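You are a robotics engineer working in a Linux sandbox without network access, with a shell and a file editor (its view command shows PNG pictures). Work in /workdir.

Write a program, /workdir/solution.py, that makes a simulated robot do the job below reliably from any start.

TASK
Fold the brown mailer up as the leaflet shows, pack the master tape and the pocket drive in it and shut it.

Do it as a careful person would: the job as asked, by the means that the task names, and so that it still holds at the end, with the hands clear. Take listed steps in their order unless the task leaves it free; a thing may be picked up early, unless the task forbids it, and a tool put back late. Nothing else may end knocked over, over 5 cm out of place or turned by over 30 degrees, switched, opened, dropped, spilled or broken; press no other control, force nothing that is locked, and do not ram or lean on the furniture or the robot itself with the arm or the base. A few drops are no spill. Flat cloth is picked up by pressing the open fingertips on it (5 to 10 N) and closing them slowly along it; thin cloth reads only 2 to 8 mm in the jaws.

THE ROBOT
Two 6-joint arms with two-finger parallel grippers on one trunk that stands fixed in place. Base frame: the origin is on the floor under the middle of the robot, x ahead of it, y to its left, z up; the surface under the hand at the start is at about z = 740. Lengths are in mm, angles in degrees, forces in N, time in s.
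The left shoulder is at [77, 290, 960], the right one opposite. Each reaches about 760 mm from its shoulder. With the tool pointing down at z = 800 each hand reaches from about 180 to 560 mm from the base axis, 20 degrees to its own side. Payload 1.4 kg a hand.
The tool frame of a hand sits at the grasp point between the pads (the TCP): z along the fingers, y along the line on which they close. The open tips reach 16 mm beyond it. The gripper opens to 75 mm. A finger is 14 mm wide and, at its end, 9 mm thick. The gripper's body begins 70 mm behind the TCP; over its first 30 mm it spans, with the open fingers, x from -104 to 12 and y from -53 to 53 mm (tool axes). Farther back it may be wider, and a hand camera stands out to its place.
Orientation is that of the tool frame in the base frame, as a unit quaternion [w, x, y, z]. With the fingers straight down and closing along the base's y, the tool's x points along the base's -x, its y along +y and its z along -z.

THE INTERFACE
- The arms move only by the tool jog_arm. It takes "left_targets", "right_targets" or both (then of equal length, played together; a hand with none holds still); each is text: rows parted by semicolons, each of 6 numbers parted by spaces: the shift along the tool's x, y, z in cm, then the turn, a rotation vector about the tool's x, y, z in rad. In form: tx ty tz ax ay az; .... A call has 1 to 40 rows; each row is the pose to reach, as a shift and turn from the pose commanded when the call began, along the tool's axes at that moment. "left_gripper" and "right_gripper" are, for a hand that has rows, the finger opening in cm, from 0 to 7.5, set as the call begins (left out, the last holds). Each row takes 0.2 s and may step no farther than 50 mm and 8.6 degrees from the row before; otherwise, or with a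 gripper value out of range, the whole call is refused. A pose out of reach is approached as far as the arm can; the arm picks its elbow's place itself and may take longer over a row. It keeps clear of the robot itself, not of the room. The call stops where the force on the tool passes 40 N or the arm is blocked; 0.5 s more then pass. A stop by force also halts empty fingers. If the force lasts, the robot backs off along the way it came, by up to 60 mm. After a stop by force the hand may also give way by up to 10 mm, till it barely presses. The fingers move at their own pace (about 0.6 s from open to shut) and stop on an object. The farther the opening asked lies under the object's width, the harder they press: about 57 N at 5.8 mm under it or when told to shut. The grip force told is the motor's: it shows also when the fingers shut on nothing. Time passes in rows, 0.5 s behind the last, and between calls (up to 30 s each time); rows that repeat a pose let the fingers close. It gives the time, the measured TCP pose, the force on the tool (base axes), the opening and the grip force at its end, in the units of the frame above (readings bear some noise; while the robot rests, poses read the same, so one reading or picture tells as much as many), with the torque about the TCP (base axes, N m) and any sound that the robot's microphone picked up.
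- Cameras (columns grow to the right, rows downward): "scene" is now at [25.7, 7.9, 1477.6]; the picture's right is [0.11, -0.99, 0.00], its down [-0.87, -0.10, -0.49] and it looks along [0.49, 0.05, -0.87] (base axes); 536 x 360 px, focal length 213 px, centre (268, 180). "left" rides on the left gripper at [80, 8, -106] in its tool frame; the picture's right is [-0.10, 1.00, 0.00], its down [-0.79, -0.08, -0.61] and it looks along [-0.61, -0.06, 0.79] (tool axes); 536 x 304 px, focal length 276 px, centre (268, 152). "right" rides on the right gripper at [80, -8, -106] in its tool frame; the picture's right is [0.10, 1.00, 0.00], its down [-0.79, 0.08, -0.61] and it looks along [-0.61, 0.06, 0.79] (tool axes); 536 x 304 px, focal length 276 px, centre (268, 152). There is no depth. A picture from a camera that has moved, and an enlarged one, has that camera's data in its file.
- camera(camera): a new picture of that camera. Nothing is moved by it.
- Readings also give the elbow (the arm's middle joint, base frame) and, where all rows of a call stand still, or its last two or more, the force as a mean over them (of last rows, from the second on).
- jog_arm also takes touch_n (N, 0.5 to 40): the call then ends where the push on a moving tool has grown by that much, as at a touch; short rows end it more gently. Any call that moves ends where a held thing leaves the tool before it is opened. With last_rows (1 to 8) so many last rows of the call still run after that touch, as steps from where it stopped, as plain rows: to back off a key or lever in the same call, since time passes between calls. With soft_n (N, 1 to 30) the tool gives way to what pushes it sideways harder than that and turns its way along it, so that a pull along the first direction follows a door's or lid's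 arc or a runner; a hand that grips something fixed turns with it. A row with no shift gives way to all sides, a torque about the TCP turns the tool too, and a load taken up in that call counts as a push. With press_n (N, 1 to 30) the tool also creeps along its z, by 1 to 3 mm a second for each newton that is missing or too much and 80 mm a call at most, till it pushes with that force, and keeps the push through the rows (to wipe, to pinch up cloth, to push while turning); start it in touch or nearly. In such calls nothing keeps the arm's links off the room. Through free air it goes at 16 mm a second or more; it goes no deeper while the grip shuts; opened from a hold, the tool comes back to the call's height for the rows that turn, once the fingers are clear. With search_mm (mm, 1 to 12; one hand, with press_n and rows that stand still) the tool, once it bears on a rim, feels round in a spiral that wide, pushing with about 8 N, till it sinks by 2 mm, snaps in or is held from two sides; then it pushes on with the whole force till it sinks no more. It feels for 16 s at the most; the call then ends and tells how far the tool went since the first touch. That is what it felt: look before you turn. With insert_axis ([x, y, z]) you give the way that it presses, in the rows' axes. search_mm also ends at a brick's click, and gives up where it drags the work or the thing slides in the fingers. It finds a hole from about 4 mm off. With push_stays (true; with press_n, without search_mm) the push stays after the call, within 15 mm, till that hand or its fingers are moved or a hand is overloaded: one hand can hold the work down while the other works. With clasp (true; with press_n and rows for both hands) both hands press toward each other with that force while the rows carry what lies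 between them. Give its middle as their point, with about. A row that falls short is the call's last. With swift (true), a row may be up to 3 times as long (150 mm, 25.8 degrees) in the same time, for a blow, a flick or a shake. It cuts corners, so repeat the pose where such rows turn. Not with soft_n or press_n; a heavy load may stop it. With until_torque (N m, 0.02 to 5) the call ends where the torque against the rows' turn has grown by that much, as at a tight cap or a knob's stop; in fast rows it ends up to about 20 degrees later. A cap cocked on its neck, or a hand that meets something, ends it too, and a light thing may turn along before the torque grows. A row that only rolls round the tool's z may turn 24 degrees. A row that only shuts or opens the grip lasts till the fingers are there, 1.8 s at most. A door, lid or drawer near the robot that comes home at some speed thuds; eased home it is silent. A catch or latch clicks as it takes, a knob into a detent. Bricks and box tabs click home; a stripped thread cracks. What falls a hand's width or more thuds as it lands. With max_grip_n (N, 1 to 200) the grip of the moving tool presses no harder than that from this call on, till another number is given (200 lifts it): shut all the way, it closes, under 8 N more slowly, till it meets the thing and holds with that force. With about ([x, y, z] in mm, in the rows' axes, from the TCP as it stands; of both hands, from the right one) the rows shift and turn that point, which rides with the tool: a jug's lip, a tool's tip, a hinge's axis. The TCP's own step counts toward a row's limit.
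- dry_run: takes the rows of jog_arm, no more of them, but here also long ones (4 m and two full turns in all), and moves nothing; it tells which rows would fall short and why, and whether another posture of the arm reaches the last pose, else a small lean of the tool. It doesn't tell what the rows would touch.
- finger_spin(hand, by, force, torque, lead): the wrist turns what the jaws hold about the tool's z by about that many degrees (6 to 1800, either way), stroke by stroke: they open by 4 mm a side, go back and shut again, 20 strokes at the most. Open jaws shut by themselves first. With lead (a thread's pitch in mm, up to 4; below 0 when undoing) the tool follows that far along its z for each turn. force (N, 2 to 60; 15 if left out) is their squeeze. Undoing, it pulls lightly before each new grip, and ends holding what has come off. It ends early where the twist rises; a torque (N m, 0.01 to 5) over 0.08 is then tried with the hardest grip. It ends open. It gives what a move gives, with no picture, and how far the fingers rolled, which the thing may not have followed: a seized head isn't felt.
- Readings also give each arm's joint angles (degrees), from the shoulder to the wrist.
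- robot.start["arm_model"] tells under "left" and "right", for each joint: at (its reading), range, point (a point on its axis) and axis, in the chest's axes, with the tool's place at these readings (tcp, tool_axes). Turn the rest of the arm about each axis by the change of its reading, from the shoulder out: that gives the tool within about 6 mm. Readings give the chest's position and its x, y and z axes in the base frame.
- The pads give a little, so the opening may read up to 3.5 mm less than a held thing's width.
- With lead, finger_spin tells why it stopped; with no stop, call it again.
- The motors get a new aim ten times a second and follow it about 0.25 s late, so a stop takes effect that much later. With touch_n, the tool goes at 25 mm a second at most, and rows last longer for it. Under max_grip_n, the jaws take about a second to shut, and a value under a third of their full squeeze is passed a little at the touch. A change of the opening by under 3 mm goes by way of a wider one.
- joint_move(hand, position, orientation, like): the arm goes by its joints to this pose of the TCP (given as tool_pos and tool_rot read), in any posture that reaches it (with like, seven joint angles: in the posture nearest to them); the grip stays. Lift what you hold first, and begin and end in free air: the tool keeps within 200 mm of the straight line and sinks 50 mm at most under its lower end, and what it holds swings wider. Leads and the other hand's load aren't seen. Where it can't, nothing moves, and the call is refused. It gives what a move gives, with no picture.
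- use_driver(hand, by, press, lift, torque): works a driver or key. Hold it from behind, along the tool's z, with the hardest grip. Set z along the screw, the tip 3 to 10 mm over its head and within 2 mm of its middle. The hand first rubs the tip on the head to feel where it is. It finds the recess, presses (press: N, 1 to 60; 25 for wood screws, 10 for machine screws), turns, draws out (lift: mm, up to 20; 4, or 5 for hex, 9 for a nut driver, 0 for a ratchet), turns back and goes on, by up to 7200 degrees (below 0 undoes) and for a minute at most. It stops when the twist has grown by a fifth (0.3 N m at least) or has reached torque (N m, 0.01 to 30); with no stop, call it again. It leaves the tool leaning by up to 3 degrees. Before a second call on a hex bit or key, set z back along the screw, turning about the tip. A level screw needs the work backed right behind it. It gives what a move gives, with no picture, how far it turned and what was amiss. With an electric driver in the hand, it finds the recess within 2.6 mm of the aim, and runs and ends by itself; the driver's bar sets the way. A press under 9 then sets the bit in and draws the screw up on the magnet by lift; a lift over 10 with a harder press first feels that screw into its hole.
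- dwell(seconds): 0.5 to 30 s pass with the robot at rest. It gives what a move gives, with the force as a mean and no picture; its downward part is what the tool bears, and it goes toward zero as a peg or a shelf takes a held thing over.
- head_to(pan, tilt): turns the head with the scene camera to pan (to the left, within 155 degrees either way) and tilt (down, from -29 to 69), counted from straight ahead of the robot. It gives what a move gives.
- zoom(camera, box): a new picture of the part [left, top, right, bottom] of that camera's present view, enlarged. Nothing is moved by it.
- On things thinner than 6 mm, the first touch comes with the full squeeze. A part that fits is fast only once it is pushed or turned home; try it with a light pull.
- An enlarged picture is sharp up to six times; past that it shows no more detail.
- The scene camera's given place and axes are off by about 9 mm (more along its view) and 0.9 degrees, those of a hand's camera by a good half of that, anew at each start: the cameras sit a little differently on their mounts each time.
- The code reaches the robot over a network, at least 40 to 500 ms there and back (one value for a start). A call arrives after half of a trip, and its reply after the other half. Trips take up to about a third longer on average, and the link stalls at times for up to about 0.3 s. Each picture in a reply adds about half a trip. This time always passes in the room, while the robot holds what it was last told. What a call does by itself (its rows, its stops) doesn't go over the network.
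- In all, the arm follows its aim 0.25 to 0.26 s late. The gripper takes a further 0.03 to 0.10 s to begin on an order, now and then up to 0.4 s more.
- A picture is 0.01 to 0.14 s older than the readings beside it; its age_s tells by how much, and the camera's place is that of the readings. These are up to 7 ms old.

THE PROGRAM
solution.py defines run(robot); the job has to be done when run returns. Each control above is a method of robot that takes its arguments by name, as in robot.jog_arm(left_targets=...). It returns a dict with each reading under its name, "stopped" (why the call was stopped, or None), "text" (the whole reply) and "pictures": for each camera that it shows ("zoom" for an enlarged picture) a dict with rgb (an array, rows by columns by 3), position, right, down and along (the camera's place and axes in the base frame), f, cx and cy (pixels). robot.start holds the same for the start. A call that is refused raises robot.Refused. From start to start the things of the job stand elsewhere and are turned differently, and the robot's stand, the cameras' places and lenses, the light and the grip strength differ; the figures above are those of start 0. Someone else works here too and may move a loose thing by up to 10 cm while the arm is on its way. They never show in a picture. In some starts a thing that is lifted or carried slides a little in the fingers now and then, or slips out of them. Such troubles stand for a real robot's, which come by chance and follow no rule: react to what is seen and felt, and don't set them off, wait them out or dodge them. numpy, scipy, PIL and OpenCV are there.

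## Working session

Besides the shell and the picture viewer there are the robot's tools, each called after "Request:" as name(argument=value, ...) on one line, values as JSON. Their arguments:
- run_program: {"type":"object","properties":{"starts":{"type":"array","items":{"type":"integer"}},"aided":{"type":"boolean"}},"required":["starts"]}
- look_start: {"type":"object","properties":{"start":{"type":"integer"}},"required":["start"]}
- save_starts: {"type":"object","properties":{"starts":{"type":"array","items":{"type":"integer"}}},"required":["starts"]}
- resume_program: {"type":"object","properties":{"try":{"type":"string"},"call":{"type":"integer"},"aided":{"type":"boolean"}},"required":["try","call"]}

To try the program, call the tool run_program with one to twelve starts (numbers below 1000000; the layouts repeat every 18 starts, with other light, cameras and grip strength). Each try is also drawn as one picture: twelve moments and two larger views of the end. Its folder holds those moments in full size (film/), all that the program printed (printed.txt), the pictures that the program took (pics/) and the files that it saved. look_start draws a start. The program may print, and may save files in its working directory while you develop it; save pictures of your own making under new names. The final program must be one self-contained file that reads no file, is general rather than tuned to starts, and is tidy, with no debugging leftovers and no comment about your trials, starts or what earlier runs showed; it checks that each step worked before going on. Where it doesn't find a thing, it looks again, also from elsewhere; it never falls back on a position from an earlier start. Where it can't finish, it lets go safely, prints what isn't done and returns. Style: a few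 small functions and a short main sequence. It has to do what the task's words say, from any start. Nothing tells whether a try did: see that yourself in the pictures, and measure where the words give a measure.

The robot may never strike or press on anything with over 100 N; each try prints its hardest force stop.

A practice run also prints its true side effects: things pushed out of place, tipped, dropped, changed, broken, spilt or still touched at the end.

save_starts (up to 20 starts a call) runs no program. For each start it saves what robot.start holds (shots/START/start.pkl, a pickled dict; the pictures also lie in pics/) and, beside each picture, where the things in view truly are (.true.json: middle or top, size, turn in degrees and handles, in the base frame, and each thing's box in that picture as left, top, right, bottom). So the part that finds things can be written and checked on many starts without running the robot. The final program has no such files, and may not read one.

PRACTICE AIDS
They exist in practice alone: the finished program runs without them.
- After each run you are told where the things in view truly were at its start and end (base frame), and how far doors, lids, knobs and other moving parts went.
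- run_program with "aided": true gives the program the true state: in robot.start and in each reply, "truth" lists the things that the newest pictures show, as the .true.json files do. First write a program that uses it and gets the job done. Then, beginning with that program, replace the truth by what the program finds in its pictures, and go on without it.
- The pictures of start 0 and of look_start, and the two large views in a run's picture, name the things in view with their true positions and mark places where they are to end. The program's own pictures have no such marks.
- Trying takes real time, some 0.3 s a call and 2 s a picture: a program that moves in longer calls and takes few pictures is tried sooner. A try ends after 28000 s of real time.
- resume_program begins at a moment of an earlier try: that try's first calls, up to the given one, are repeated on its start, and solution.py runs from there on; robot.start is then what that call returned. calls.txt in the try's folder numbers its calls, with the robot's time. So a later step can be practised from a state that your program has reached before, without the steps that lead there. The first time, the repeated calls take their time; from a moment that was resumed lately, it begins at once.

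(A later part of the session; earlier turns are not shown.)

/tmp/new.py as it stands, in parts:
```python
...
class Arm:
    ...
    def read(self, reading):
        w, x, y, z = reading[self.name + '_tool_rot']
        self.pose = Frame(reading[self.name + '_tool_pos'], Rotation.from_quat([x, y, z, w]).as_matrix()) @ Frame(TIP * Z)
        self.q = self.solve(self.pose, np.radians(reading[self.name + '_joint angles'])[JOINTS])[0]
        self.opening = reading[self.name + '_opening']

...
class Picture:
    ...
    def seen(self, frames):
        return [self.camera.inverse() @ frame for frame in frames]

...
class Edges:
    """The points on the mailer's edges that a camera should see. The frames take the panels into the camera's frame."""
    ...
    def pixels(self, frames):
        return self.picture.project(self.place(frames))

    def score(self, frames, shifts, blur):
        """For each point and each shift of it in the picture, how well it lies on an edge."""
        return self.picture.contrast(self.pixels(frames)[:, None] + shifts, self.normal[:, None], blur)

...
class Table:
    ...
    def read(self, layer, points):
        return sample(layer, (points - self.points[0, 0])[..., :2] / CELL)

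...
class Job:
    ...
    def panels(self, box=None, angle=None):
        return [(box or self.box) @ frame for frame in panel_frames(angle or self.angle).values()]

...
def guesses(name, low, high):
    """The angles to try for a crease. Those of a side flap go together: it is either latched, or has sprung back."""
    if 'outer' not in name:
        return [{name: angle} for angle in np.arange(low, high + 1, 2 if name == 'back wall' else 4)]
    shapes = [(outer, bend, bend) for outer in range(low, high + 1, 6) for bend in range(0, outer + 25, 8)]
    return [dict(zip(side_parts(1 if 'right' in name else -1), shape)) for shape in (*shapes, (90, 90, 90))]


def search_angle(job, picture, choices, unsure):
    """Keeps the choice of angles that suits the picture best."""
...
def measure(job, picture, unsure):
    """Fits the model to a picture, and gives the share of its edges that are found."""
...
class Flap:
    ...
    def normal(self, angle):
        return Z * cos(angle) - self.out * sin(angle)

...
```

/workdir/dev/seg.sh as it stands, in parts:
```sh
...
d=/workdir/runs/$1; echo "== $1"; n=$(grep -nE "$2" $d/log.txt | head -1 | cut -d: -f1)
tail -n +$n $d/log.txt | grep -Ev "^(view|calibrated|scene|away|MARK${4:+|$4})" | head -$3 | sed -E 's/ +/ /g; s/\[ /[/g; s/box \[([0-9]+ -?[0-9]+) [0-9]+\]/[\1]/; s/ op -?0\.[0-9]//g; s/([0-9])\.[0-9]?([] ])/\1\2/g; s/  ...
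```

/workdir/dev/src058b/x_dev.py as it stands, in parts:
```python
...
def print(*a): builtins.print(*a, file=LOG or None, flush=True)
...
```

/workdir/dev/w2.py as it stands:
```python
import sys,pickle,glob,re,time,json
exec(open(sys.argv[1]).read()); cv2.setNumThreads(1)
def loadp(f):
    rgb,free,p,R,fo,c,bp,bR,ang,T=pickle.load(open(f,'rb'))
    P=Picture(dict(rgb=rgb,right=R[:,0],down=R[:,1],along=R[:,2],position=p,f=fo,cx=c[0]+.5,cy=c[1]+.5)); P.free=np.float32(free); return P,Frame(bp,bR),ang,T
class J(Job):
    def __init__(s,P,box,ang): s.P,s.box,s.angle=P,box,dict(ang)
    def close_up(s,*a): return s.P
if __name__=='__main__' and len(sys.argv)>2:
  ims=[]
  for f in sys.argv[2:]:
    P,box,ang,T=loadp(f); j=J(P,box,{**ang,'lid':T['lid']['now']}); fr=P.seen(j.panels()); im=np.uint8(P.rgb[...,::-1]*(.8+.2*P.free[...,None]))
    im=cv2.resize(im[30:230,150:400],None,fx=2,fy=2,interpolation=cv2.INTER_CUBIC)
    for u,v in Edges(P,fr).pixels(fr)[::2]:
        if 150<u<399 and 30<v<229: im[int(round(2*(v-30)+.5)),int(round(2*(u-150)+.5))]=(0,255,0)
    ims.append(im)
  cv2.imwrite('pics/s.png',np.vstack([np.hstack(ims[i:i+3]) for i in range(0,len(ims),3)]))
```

```bash
cd /workdir; f() { sed -n '/^MARK wings/,$p' runs/059_start$1/log.txt | grep -v 'TEXT\|^look' | sed -E 's/ +/ /g; s/ llw=[^ ]+ rlw=[^ ]+//; s/(tf=[^ ]+) rfe.*/\1/; s/ t=[0-9]+//; s/([0-9])\.[0-9]?([] ])/\1\2/g' | cut -c1-130; }; f 1009 | head -28; echo; f 1023 | tail -n +13; echo; grep -B6 -A3 'FAILED could not set' runs/059_start1020/log.txt | cut -c1-170 | sed -E 's/ +/ /g' | head -30
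```

```text
MARK wings 446
beside 96 #448 box [391 26 741] -91/0 bw=84? l=3 tf=60 R [202 -0 170] F [-0 0 -0] op 74.9
upright #456 box [414 38 741] -83/0 fw=81 bw=81? l=31 tf=116 R [ 1 -23 49] F [-1 -1 -8] op 0 L [-19 -48 53] F [ 0 2 -0] op 0.0
shut #458 box [416 38 741] -82/0 fw=81 bw=81? l=14 tf=74 R [ 3 -25 116] F [ 0 -0 0] op 0.1
beside 92 #463 box [416 38 741] -82/0 bw=81? l=14 tf=74 R [199 -0 170] F [ 0 -0 -0] op 75.1
upright #471 box [440 63 748] -76/8 fw=82 bw=81 l=38 tf=116 R [ -5 -16 56] F [-1 -1 -9] op 0 L [-20 -56 47] F [ 1 3 -1] op 0.0
shut #473 box [440 62 741] -75/0 fw=82 bw=81? l=19 tf=75 R [ -5 -18 122] F [0 0 0] op 0.0
beside 16 #478 box [440 62 741] -75/0 bw=81? l=19 tf=75 R [199 -0 171] F [ 0 -0 -0] op 74.5
push 1 #482 box [440 62 741] -75/0 bw=81 l=24 tf=104 R [ 25 31 144] F [-0 0 -1] op 54.3
push 2 #483 box [449 66 741] -73/0 bw=82 l=31 tf=116 R [ 22 39 127] F [-0 1 -2] op 54.3
straddle #484 box [453 67 741] -72/0 bw=82 l=30 tf=116 R [ 22 39 126] F [-0 1 -2] op 44.6
free #485 box [453 67 741] -72/0 bw=82 l=40 tf=116 R [ 23 30 118] F [ 0 -0 -6 ] op 42.5
lid 24 #486 box [453 67 741] -72/0 fw=82 bw=82 l=44 tf=116 R [ 23 25 115] F [ 0 0 -5] op 43.0
lid 48 #487 box [453 67 741] -72/0 fw=82 bw=87 l=55 tf=116 R [ 24 2 100] F [-0 1 -2] op 38.9
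lid 58 #488 box [453 67 741] -72/0 fw=82 bw=88 l=62 tf=116 R [23 -5 91] F [ 0 -0 -1] op 37.2
lid 70 #489 box [453 67 741] -72/0 fw=82 bw=88 l=69 tf=116 R [ 23 -10 81] F [-0 0 -2 ] op 35.2
STOPPED stopped in row 1 (right hand): the held thing left the tool; the commanded pose is now the measured one
STOPPED stopped in row 2 (right hand): the held thing left the tool; the commanded pose is now the measured one
firm #492 box [462 71 742] -74/0 fw=82 bw=91 l=74 tf=97 R [ 22 -16 76] F [-0 0 -4] op 31.4
open #493 box [449 59 744] -78/3 fw=82 bw=91 l=74 tf=98 R [ 25 -25 74 ] F [ 0 -0 -2] op 48.0
home #495 box [444 56 741] -80/0 fw=82 bw=91 l=91 tf=88 R [ 33 -41 68] F [-1 0 -7] op 48.1
tucked #496 box [444 56 741] -80/0 fw=82 bw=91 l=91 tf=88 R [ 34 -46 126] F [1 1 2] op 48.4
beside 88 #503 box [444 56 741] -80/0 bw=91? l=91 tf=88? R [201 -0 171] F [ 0 -0 -0] op 75.2
upright #510 box [445 55 741] -80/0 fw=89 bw=91 l=92 tf=88 R [ -8 -18 63 ] F [ -0 -0 -11] op 0 L [-19 -60 47] F [ 1 4 -2] op 0.0
shut #512 box [445 55 741] -80/0 fw=89 bw=91 l=92 tf=88 R [ -7 -19 128] F [ 0 -0 1] op 0.0
beside 88 #517 box [445 55 741] -80/0 bw=91? l=92 tf=88? R [202 -0 172] F [-0 0 -0] op 74.9
end #521 box [445 55 741] -80/0 fw=89 bw=91? l=92 tf=88
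DONE

firm #423 box [387 35 741] -86/0 fw=82 bw=91 l=75 tf=97 R [ 23 -31 76] F [ 0 -0 -3] op 31.9
open #424 box [385 34 747] -86/6 fw=82 bw=91 l=76 tf=98 R [ 23 -31 74] F [ 3 -2 0 ] op 47.3
Setback: test
FAILED test #424 box [385 34 747] -86/6 R [ 23 -31 74] F [ 3 -2 0 ] op 47 L [-246 -68 189] F [-0 0 0] op 52.1
beside 44 #431 box [373 16 741] -89/0 bw=91? l=43 tf=72 R [200 -0 171] F [-0 0 -0] op 74.7
push 1 #436 box [355 13 742] -86/0 bw=91 l=56 tf=74 R [ 22 -22 131] F [-0 3 -2] op 54.1
push 2 #437 box [348 11 741] -85/0 bw=91 l=49 tf=72 R [ 24 8 117] F [-2 2 -2] op 53.7
straddle #438 box [345 11 741] -84/0 bw=91 l=43 tf=72 R [ 26 15 117] F [-0 0 -0] op 33.0
free #442 box [345 11 741] -84/0 bw=91 l=50 tf=72 R [ 33 7 105] F [-0 0 -2 ] op 32.8
lid 24 #442 box [345 11 741] -84/0 fw=82 bw=91 l=50 tf=72 R [ 33 7 105] F [-0 0 -2 ] op 32.8
lid 48 #442 box [345 11 741] -84/0 fw=82 bw=91 l=50 tf=72 R [ 33 7 105] F [-0 0 -2 ] op 32.8
lid 58 #443 box [345 11 741] -84/0 fw=82 bw=91 l=63 tf=72 R [32 -0 97] F [-0 0 -1] op 32.8
lid 70 #444 box [346 11 741] -84/0 fw=82 bw=91 l=75 tf=70 R [32 -8 92] F [-2 2 -3] op 32.8
firm #445 box [344 11 741] -85/0 fw=82 bw=91 l=78 tf=63 R [ 32 -10 89] F [ 0 -0 -4] op 32.3
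open #446 box [324 8 741] -88/0 fw=82 bw=91 l=80 tf=55 R [ 34 -22 86] F [ 1 -1 -0] op 47.6
home #448 box [299 -7 741] -100/0 fw=82 bw=91 l=76 tf=58 R [ 50 -48 69] F [ 1 -0 -2] op 47.5
tucked #449 box [296 -7 741] -102/0 fw=82 bw=91 l=47 tf=58 R [ 50 -49 136] F [0 0 1] op 47.5
beside 48 #455 box [296 -7 741] -102/0 bw=91 l=47 tf=58 R [200 -0 169] F [ 0 0 -0] op 74.8
push 1 #460 box [282 -12 741] -92/0 bw=91 l=64 tf=74 R [ 24 -24 124] F [-3 4 -4] op 54.2
push 2 #461 box [276 -13 741] -89/0 bw=91 l=67 tf=67 R [ 23 -1 106] F [-0 2 -0] op 54.3
straddle #462 box [271 -14 742] -86/0 bw=91 l=54 tf=67 R [ 22 6 110] F [ 1 -0 0] op 32.9
free #466 box [271 -15 742] -85/4 bw=91 l=61 tf=67 R [ 29 1 100] F [-0 0 -2] op 31.3
lid 24 #466 box [271 -15 742] -85/4 fw=82 bw=91 l=61 tf=67 R [ 29 1 100] F [-0 0 -2] op 31.3
lid 48 #466 box [271 -15 742] -85/4 fw=82 bw=91 l=61 tf=67 R [ 29 1 100] F [-0 0 -2] op 31.3
lid 58 #467 box [271 -15 742] -85/3 fw=82 bw=91 l=62 tf=67 R [ 29 0 100 ] F [-2 1 -3] op 31.3
lid 70 #468 box [271 -15 742] -85/0 fw=82 bw=91 l=75 tf=67 R [26 -6 93] F [-1 1 -3 ] op 31.6
firm #469 box [271 -15 742] -85/4 fw=82 bw=91 l=79 tf=59 R [30 -8 89] F [-1 0 -5] op 31.5
open #470 box [265 -12 745] -84/21 fw=82 bw=91 l=81 tf=52 R [ 42 -17 80] F [-3 -0 -5] op 47.9
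home #472 box [ 394 -148 93] -59/99 fw=82? bw=91? l=81? tf=52? R [ 69 -56 57] F [-0 -0 -0] op 48.3
tucked #473 box [ 394 -148 93] -59/99 fw=82? bw=91? l=81? tf=52? R [ 69 -57 126] F [0 0 1] op 48.3
GAVE UP Failed the mailer is not to be made out

look #343 fit 0.92 box [399.1 17.7 740.8] -91.3 err [5.1 1.7] 0.7 tilt 0 fw=89(91?) bw=90(90?) tf=65(69) rfe=97(90) rbe=84(90?) row=89(90?) rwt=90(79.7) riw=90(100?
carried #349 t=748 box [395 19 742] -92/0 L [-25.2 -43.2 38.7] F [-0.2 -0.7 1.1] op 2.6
look #355 fit 0.93 box [399.7 21. 740.8] -91.4 err [5.7 2. ] 0.6 tilt 0 fw=89(91?) bw=88(88?) tf=69(73) rfe=97(90) rbe=84(90?) row=89(90?) rwt=89(79.7) riw=90(100?
carried #361 t=768 box [392 22 742] -92/0 L [-28.7 -44.9 38. ] F [-0.1 -0.7 1. ] op 2.5
look #367 fit 0.92 box [397.7 24.7 740.8] -91.5 err [5.7 1.7] 0.5 tilt 0 fw=90(91?) bw=86(86?) tf=69(73) rfe=96(90) rbe=84(90?) row=89(90?) rwt=91(79.7) riw=92(100?
Setback: could not set the mailer straight
FAILED could not set the mailer straight #367 t=776 box [392 23 741] -92/0 R [296.8 -80.1 189.4] F [0.1 0.1 0.4] op 54.4 L [-244.6 -94. 188.5] F [ 0.3 -0. 0.9] op 
look #370 fit 0.94 box [397.6 24.9 740.8] -91.5 err [5.6 1.9] 0.5 tilt 0 fw=90(91?) bw=86(86?) tf=69(73) rfe=97(90) rbe=85(90?) row=88(90?) rwt=91(79.7) riw=92(100?
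carried #376 t=792 box [392 21 742] -92/0 L [-26.6 -44.7 38.8] F [-0.4 -0.6 1.2] op 2.4
look #382 fit 0.93 box [397.5 23.3 740.8] -91.4 err [5.5 2.3] 0.6 tilt 0 fw=89(91?) bw=86(86?) tf=69(73) rfe=97(90) rbe=85(90?) row=89(90?) rwt=89(79.7) riw=90(100?
--
look #406 fit 0.92 box [397.9 22.2 740.8] -91.2 err [5.9 2.2] 0.8 tilt 0 fw=90(91?) bw=86(86?) tf=69(73) rfe=92(90) rbe=85(90?) row=89(90?) rwt=91(79.7) riw=92(100?
carried #412 t=853 box [393 21 742] -91/0 L [-24. -44.8 38.2] F [-0.1 -0.5 0.6] op 2.2
look #418 fit 0.91 box [398.5 22.8 740.8] -91.2 err [5.5 1.8] -0.2 tilt 0 fw=90(91?) bw=86(86?) tf=69(73) rfe=91(90) rbe=86(90?) row=89(90?) rwt=91(79.7) riw=92(100
carried #424 t=873 box [392 23 741] -91/0 L [-26.7 -45.4 38. ] F [-0.1 -0.7 1. ] op 2.4
look #430 fit 0.93 box [397.7 24.7 740.8] -91.2 err [5.7 1.7] -0.2 tilt 0 fw=90(91?) bw=86(86?) tf=69(73) rfe=90(90) rbe=88(90?) row=89(90?) rwt=91(79.7) riw=92(100
Setback: could not set the mailer straight
FAILED could not set the mailer straight #430 t=880 box [392 23 741] -91/0 R [296.3 -81.7 189.4] F [0.1 0.1 0.4] op 54.4 L [-244.7 -94.1 188.9] F [0.3 0.2 0.6] op 44.
look #433 fit 0.94 box [397.7 24.8 740.8] -91.1 err [5.7 1.8] -0.1 tilt 0 fw=89(91?) bw=85(86?) tf=69(73) rfe=90(90) rbe=88(90?) row=89(90?) rwt=91(79.7) riw=93(100
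carried #439 t=898 box [391 23 742] -91/0 L [-27.8 -46.6 37.9] F [-0. -0.7 0.9] op 2.2
look #445 fit 0.92 box [396.3 25.1 740.8] -90.9 err [5.3 2.1] 0.1 tilt 0 fw=89(91?) bw=85(86?) tf=69(73) rfe=90(90) rbe=89(90?) row=89(90?) rwt=91(79.7) riw=93(100?
```

```bash
cd /workdir; cat > /tmp/t2.py <<'EOF'
import sys; sys.argv=['x','/tmp/new.py']; exec(open('/workdir/dev/w2.py').read())
ims=[]
for f,a in (('1020/side529',38),('1020/side529',56),('1025/side372',39),('1025/side372',48),('1009/side463',14),('1009/side463',4)):
    P,box,ang,T=loadp('/workdir/runs/059_start%s.pkl'%f); print(f,{k:round(v) for k,v in ang.items() if k in('back wall','lid','tuck flap','right lid wing')},T['lid'],T['back wall'].get('now'), box.p, T['brown mailer']['centre'])
    j=J(P,box,{**ang,'lid':a}); fr=P.seen(j.panels()); im=np.uint8(np.clip(1.3*P.rgb[...,::-1]*(.8+.2*P.free[...,None]),0,255))
    im=cv2.resize(im[90:250,180:340],None,fx=3,fy=3,interpolation=cv2.INTER_CUBIC); E=Edges(P,fr)
    for (u,v),k in zip(E.pixels(fr),E.panel):
        if k in (3,7,13,4): cv2.circle(im,(int(round(3*(u-180)+1)),int(round(3*(v-90)+1))),1,(0,255,0) if k!=4 else (255,0,0),-1)
    ims.append(im)
cv2.imwrite('pics/s.png',np.vstack([np.hstack(ims[i::2]) for i in (0,1)]))
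EOF
python3 /tmp/t2.py
```

```text
1020/side529 {'back wall': 81, 'lid': 56, 'tuck flap': 70, 'right lid wing': 96} {'name': 'brown mailer lid', 'centre': [407.0, -1.0, 841.0], 'moves': 'turns', 'axis': [-0.06, -1.0, 0.0], 'pivot': [438.0, -3.0, 802.0], 'now': 37.6, 'shut_open': [90.0, 0.0]} 91.3 [394.00099909   4.59973707 740.75585936] [388.0, 0.0, 741.0]
1020/side529 {'back wall': 81, 'lid': 56, 'tuck flap': 70, 'right lid wing': 96} {'name': 'brown mailer lid', 'centre': [407.0, -1.0, 841.0], 'moves': 'turns', 'axis': [-0.06, -1.0, 0.0], 'pivot': [438.0, -3.0, 802.0], 'now': 37.6, 'shut_open': [90.0, 0.0]} 91.3 [394.00099909   4.59973707 740.75585936] [388.0, 0.0, 741.0]
1025/side372 {'back wall': 85, 'lid': 48, 'tuck flap': 71, 'right lid wing': 102} {'name': 'brown mailer lid', 'centre': [400.0, -6.0, 841.0], 'moves': 'turns', 'axis': [-0.04, -1.0, 0.0], 'pivot': [432.0, -7.0, 802.0], 'now': 38.7, 'shut_open': [90.0, 0.0]} 91.3 [379.34676037 -10.87316255 740.46185203] [382.0, -5.0, 741.0]
1025/side372 {'back wall': 85, 'lid': 48, 'tuck flap': 71, 'right lid wing': 102} {'name': 'brown mailer lid', 'centre': [400.0, -6.0, 841.0], 'moves': 'turns', 'axis': [-0.04, -1.0, 0.0], 'pivot': [432.0, -7.0, 802.0], 'now': 38.7, 'shut_open': [90.0, 0.0]} 91.3 [379.34676037 -10.87316255 740.46185203] [382.0, -5.0, 741.0]
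1009/side463 {'back wall': 89, 'lid': 92, 'tuck flap': 53, 'right lid wing': 91} {'name': 'brown mailer lid', 'centre': [471.0, 46.0, 852.0], 'moves': 'turns', 'axis': [0.15, -0.99, 0.0], 'pivot': [476.0, 47.0, 802.0], 'now': 13.9, 'shut_open': [90.0, 0.0]} 81.3 [411.10859824  36.2095948  740.76964807] [416.0, 38.0, 741.0]
1009/side463 {'back wall': 89, 'lid': 92, 'tuck flap': 53, 'right lid wing': 91} {'name': 'brown mailer lid', 'centre': [471.0, 46.0, 852.0], 'moves': 'turns', 'axis': [0.15, -0.99, 0.0], 'pivot': [476.0, 47.0, 802.0], 'now': 13.9, 'shut_open': [90.0, 0.0]} 81.3 [411.10859824  36.2095948  740.76964807] [416.0, 38.0, 741.0]
```

View /workdir/pics/s.png

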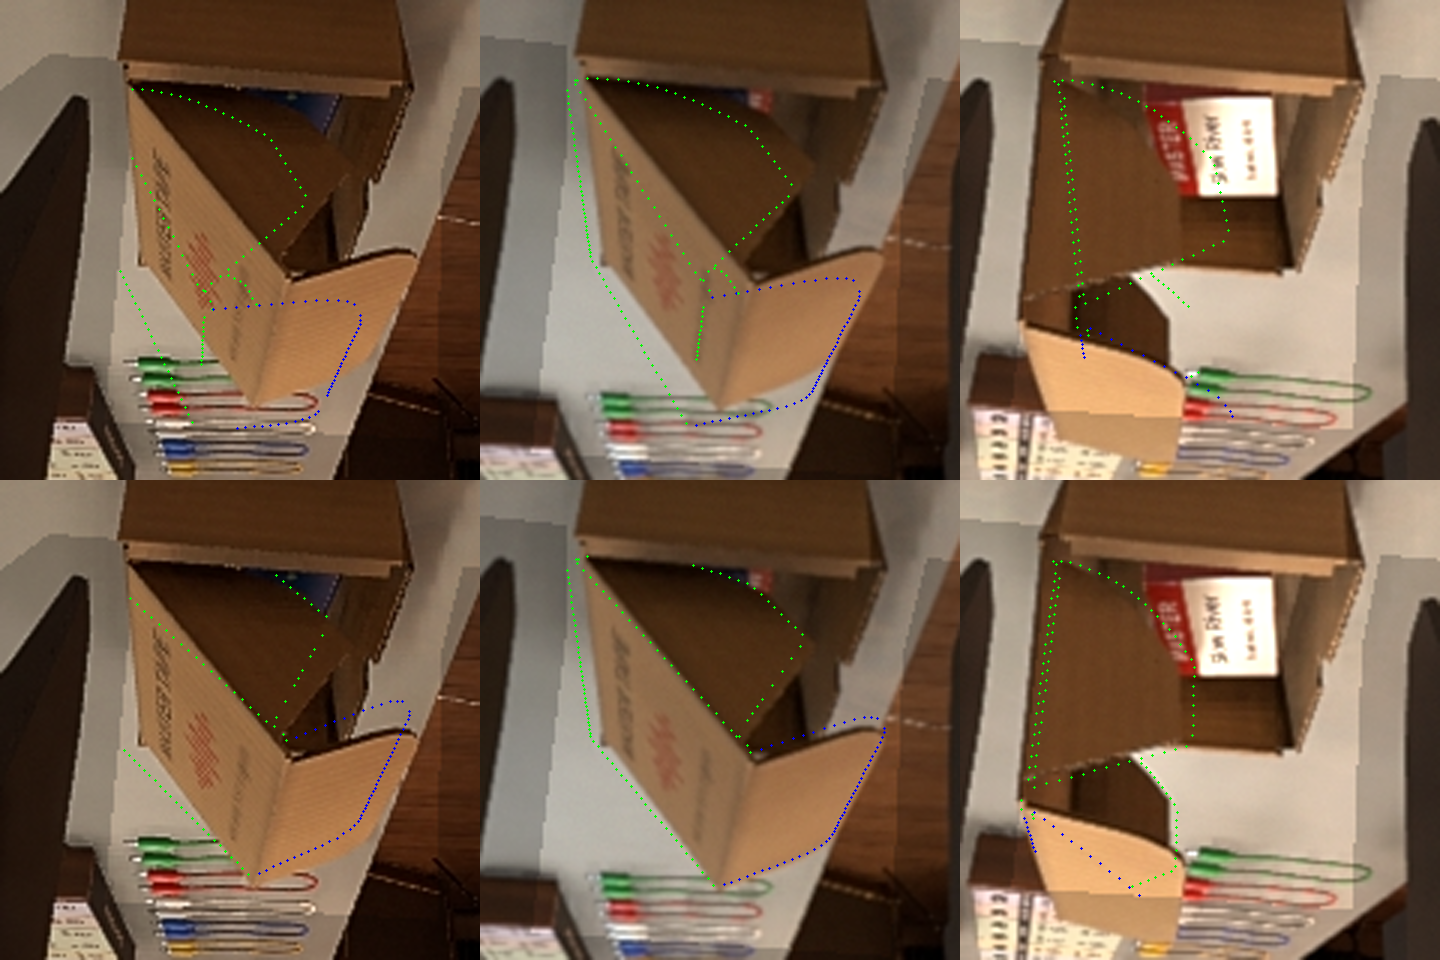

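```bash
cd /workdir; cat > /tmp/t1.py <<'EOF'
import sys; sys.argv=['x','/tmp/new.py']; exec(open('/workdir/dev/w2.py').read())
seen=set()
for f in sorted(glob.glob('/workdir/runs/059*/side*.pkl')):
    P,box,ang,T=loadp(f); t=T['lid']['now']
    if t<16 or (f[:27],round(t)) in seen: continue
    seen.add((f[:27],round(t))); j=J(P,box,{**ang,'tuck flap':88}); M={}
    for b in 83,91:
      for a in range(16,97,4):
        fr=P.seen(j.panels(angle={**j.angle,'lid':a,'back wall':b})); E=Edges(P,fr); s=E.score(fr,np.linspace(-2,2,3)[:,None]*E.normal[:,None],1.2).max(axis=1)
        M[b,a]=(s-.5)[E.panel!=4].sum()
    best=max(M,key=M.get); marg=max(v for k,v in M.items() if (k[1]>72)==(t>72))-max(v for k,v in M.items() if (k[1]>72)!=(t>72))
    j.angle.update({'back wall':best[0],'lid':best[1]}); search_angle(j,P,guesses('tuck flap',40,100),[]); tf=j.angle['tuck flap']
    s=measure(j,P,{})
    print(f[23:-4],'true',T['back wall']['now'],t,T['tuck flap']['now'],'| found',best,tf,'margin %.0f'%marg,'| fit %.2f'%s,[round(j.angle[n]) for n in('back wall','lid','tuck flap','front wall')],T['front wall']['now'],(j.box.p[:2]-T['brown mailer']['centre'][:2]).round(),(box.p[:2]-T['brown mailer']['centre'][:2]).round())
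EOF
python3 /tmp/t1.py; for r in 055 056 057 059; do echo $r $(grep -h '^lid 70' runs/${r}_start*/log.txt | sed -E 's/.* tf=([0-9]+).*/\1/' | sort -n | tr '\n' ' '); done; grep -n 'mass\|density' loc/sim.py | head
```

```text
1009/side478 true 81.2 18.8 74.6 | found (83, 16) 76 margin 26 | fit 0.85 [81, 18, 74, 81] 81.5 [-5. -1.] [-5. -0.]
1009/side503 true 91.3 91.4 88.0 | found (91, 92) 72 margin 57 | fit 0.82 [90, 89, 75, 83] 81.6 [-6. -2.] [-5. -1.]
1009/side517 true 91.1 91.6 88.0 | found (91, 92) 72 margin 59 | fit 0.81 [91, 88, 76, 90] 89.4 [-7. -0.] [-6. -0.]
1013/side389 true 91.3 41.1 72.8 | found (91, 40) 80 margin 45 | fit 0.94 [91, 42, 77, 86] 81.9 [-1.  1.] [-1.  3.]
1013/side413 true 91.3 46.7 58.5 | found (91, 48) 64 margin 46 | fit 0.91 [91, 48, 63, 85] 82.1 [-0.  1.] [-2.  2.]
1020/side529 true 91.3 37.6 73.2 | found (91, 40) 76 margin 50 | fit 0.97 [91, 37, 77, 86] 84.4 [ 4. -0.] [6. 5.]
1020/side554 true 91.3 51.6 55.2 | found (91, 52) 56 margin 42 | fit 0.97 [91, 52, 58, 86] 84.0 [ 4. -0.] [5. 4.]
1021/side387 true 91.2 91.4 88.1 | found (91, 92) 72 margin 43 | fit 0.85 [93, 88, 75, 90] 88.7 [-6. -3.] [-5.  2.]
1021/side401 true 90.6 92.1 87.4 | found (91, 92) 72 margin 50 | fit 0.87 [92, 88, 76, 90] 89.9 [-5. -3.] [-4.  2.]
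1022/side432 true 91.3 91.4 88.0 | found (91, 92) 76 margin 44 | fit 0.82 [90, 90, 78, 85] 82.1 [-11.  -6.] [-9. -4.]
1022/side446 true 91.0 91.6 87.9 | found (91, 92) 72 margin 53 | fit 0.80 [92, 88, 75, 90] 89.4 [-10.  -5.] [-9. -3.]
1023/side431 true 91.3 42.6 72.4 | found (91, 44) 76 margin 46 | fit 0.93 [91, 42, 77, 85] 81.9 [  5. -13.] [ 7. -7.]
1023/side455 true 91.3 46.9 58.1 | found (91, 52) 56 margin 43 | fit 0.96 [91, 49, 62, 87] 82.0 [  4. -12.] [ 7. -6.]
1024/side395 true 91.2 91.4 88.1 | found (91, 92) 76 margin 54 | fit 0.82 [92, 88, 78, 90] 85.5 [-0. -6.] [-1. -4.]
1024/side409 true 91.2 91.5 88.1 | found (91, 92) 76 margin 57 | fit 0.83 [91, 89, 77, 90] 89.3 [ 0. -5.] [-0. -4.]
1025/side372 true 91.3 38.7 74.9 | found (91, 40) 76 margin 48 | fit 0.93 [91, 39, 77, 84] 82.0 [-3. -7.] [-3. -6.]
1025/side383 true 91.3 38.4 74.8 | found (91, 40) 72 margin 58 | fit 0.86 [91, 39, 76, 83] 82.1 [-3. -6.] [-2. -5.]
1025/side407 true 91.3 42.5 63.8 | found (91, 44) 64 margin 67 | fit 0.88 [91, 42, 66, 83] 82.2 [-4. -6.] [-3. -5.]
1027/side442 true 81.8 17.5 71.9 | found (83, 16) 76 margin 1 | fit 0.86 [83, 16, 73, 82] 82.0 [-7. -2.] [-5.  1.]
1027/side464 true 91.3 42.2 71.8 | found (91, 44) 68 margin 45 | fit 0.96 [91, 42, 74, 84] 81.9 [-9. -3.] [-5. -2.]
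1027/side488 true 91.3 46.2 57.7 | found (91, 48) 56 margin 44 | fit 0.95 [91, 46, 60, 84] 82.1 [-10.  -2.] [-5. -1.]
1027/side512 true 91.3 47.7 57.7 | found (91, 52) 52 margin 44 | fit 0.96 [91, 49, 59, 84] 82.2 [-10.  -1.] [-4. -2.]
1028/side407 true 91.3 91.4 88.0 | found (91, 96) 72 margin 47 | fit 0.90 [91, 92, 75, 86] 84.1 [ -1. -10.] [ 1. -2.]
1028/side421 true 91.1 91.6 88.0 | found (91, 92) 72 margin 52 | fit 0.88 [92, 89, 75, 90] 89.3 [  0. -10.] [ 2. -3.]
1029/side492 true 91.2 91.4 88.2 | found (91, 92) 72 margin 49 | fit 0.85 [93, 88, 75, 90] 89.1 [-4. -6.] [-4.  1.]
1029/side506 true 90.5 92.1 87.4 | found (91, 92) 72 margin 46 | fit 0.86 [93, 89, 75, 90] 89.9 [-5. -5.] [-4.  3.]
1030/side447 true 91.3 91.4 88.0 | found (91, 96) 72 margin 29 | fit 0.87 [91, 95, 73, 85] 82.0 [ -2. -10.] [-1.  2.]
1030/side461 true 91.1 91.6 88.0 | found (91, 92) 72 margin 37 | fit 0.86 [93, 90, 75, 90] 89.3 [-0. -9.] [0. 2.]
055 99 105 116 116 116 116 116 116 116 116 116 118 128 137 146
056 114 115 116 116 116 116 116 116 116 116 116
057 107 115 115 115 115 116 116 116 116 116 116 116
059 64 66 66 67 68 70 70 71 74 99 106 115 115 115 115 116 116 116 116 116 116 116
52:                x+=f'<body name="{h}{i}" gravcomp="1"><inertial pos="{S(c)}" mass="{m}" diaginertia="{S([m*.002]*3,1)}"/><joint name="{h}{i}" pos="{S(k.pt[i])}" axis="{S(k.ax[i],1)}" ref="{k.at[i]}" range="{S(k.rng[i]+[-.03,.03],1)}" armature="{.032 if i<3 else .002}" frictionloss="{.6 if i<3 else .08}" damping="{5 if i<3 else 1}" solimpfriction=".999 .999 .001"/>'
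58:                x+=f'<body name="{h} f{f}" gravcomp="1"><inertial pos="{S(k.tcp)}" mass=".05" diaginertia="1e-4 1e-4 1e-4"/><joint name="{h} f{f}" type="slide" axis="{S(k.R0[:,1]*f,1)}" range="0 .0375" armature="1" damping="100" solreflimit=".004 1" solimplimit=".99 .999 .001"/>'+''.join(G(f'{h} finger{f}#{i}',T(V),h,(.3,.4,.6) if h=='left' else (.6,.35,.35),f'priority="1" friction="{mu_f} .003 .0001"') for i,V in enumerate(finger(f,tt)))+'</body>'
61:        its=''.join(f'<body name="{n}" pos="{S([p[0],p[1],740.1+d[2]/2])}" euler="0 0 {np.radians(p[2])}"><freejoint name="{n}"/>'+G(n,boxv(*np.ravel([(-a/2,a/2) for a in d])),'item',c,f'mass="{m}"')+'</body>' for (n,d,c,m),p in zip((('master tape',(80,58,17),(.9,.3,.3),.05),('pocket drive',(88,46,16),(.2,.3,.9),.07)),items))
64:<default><geom solref=".004 1" solimp=".99 .999 .0005"/><default class="card"><geom density="170" friction="{mu_c}" contype="1" conaffinity="15"/></default><default class="item"><geom friction=".4" contype="1" conaffinity="15"/></default>
```

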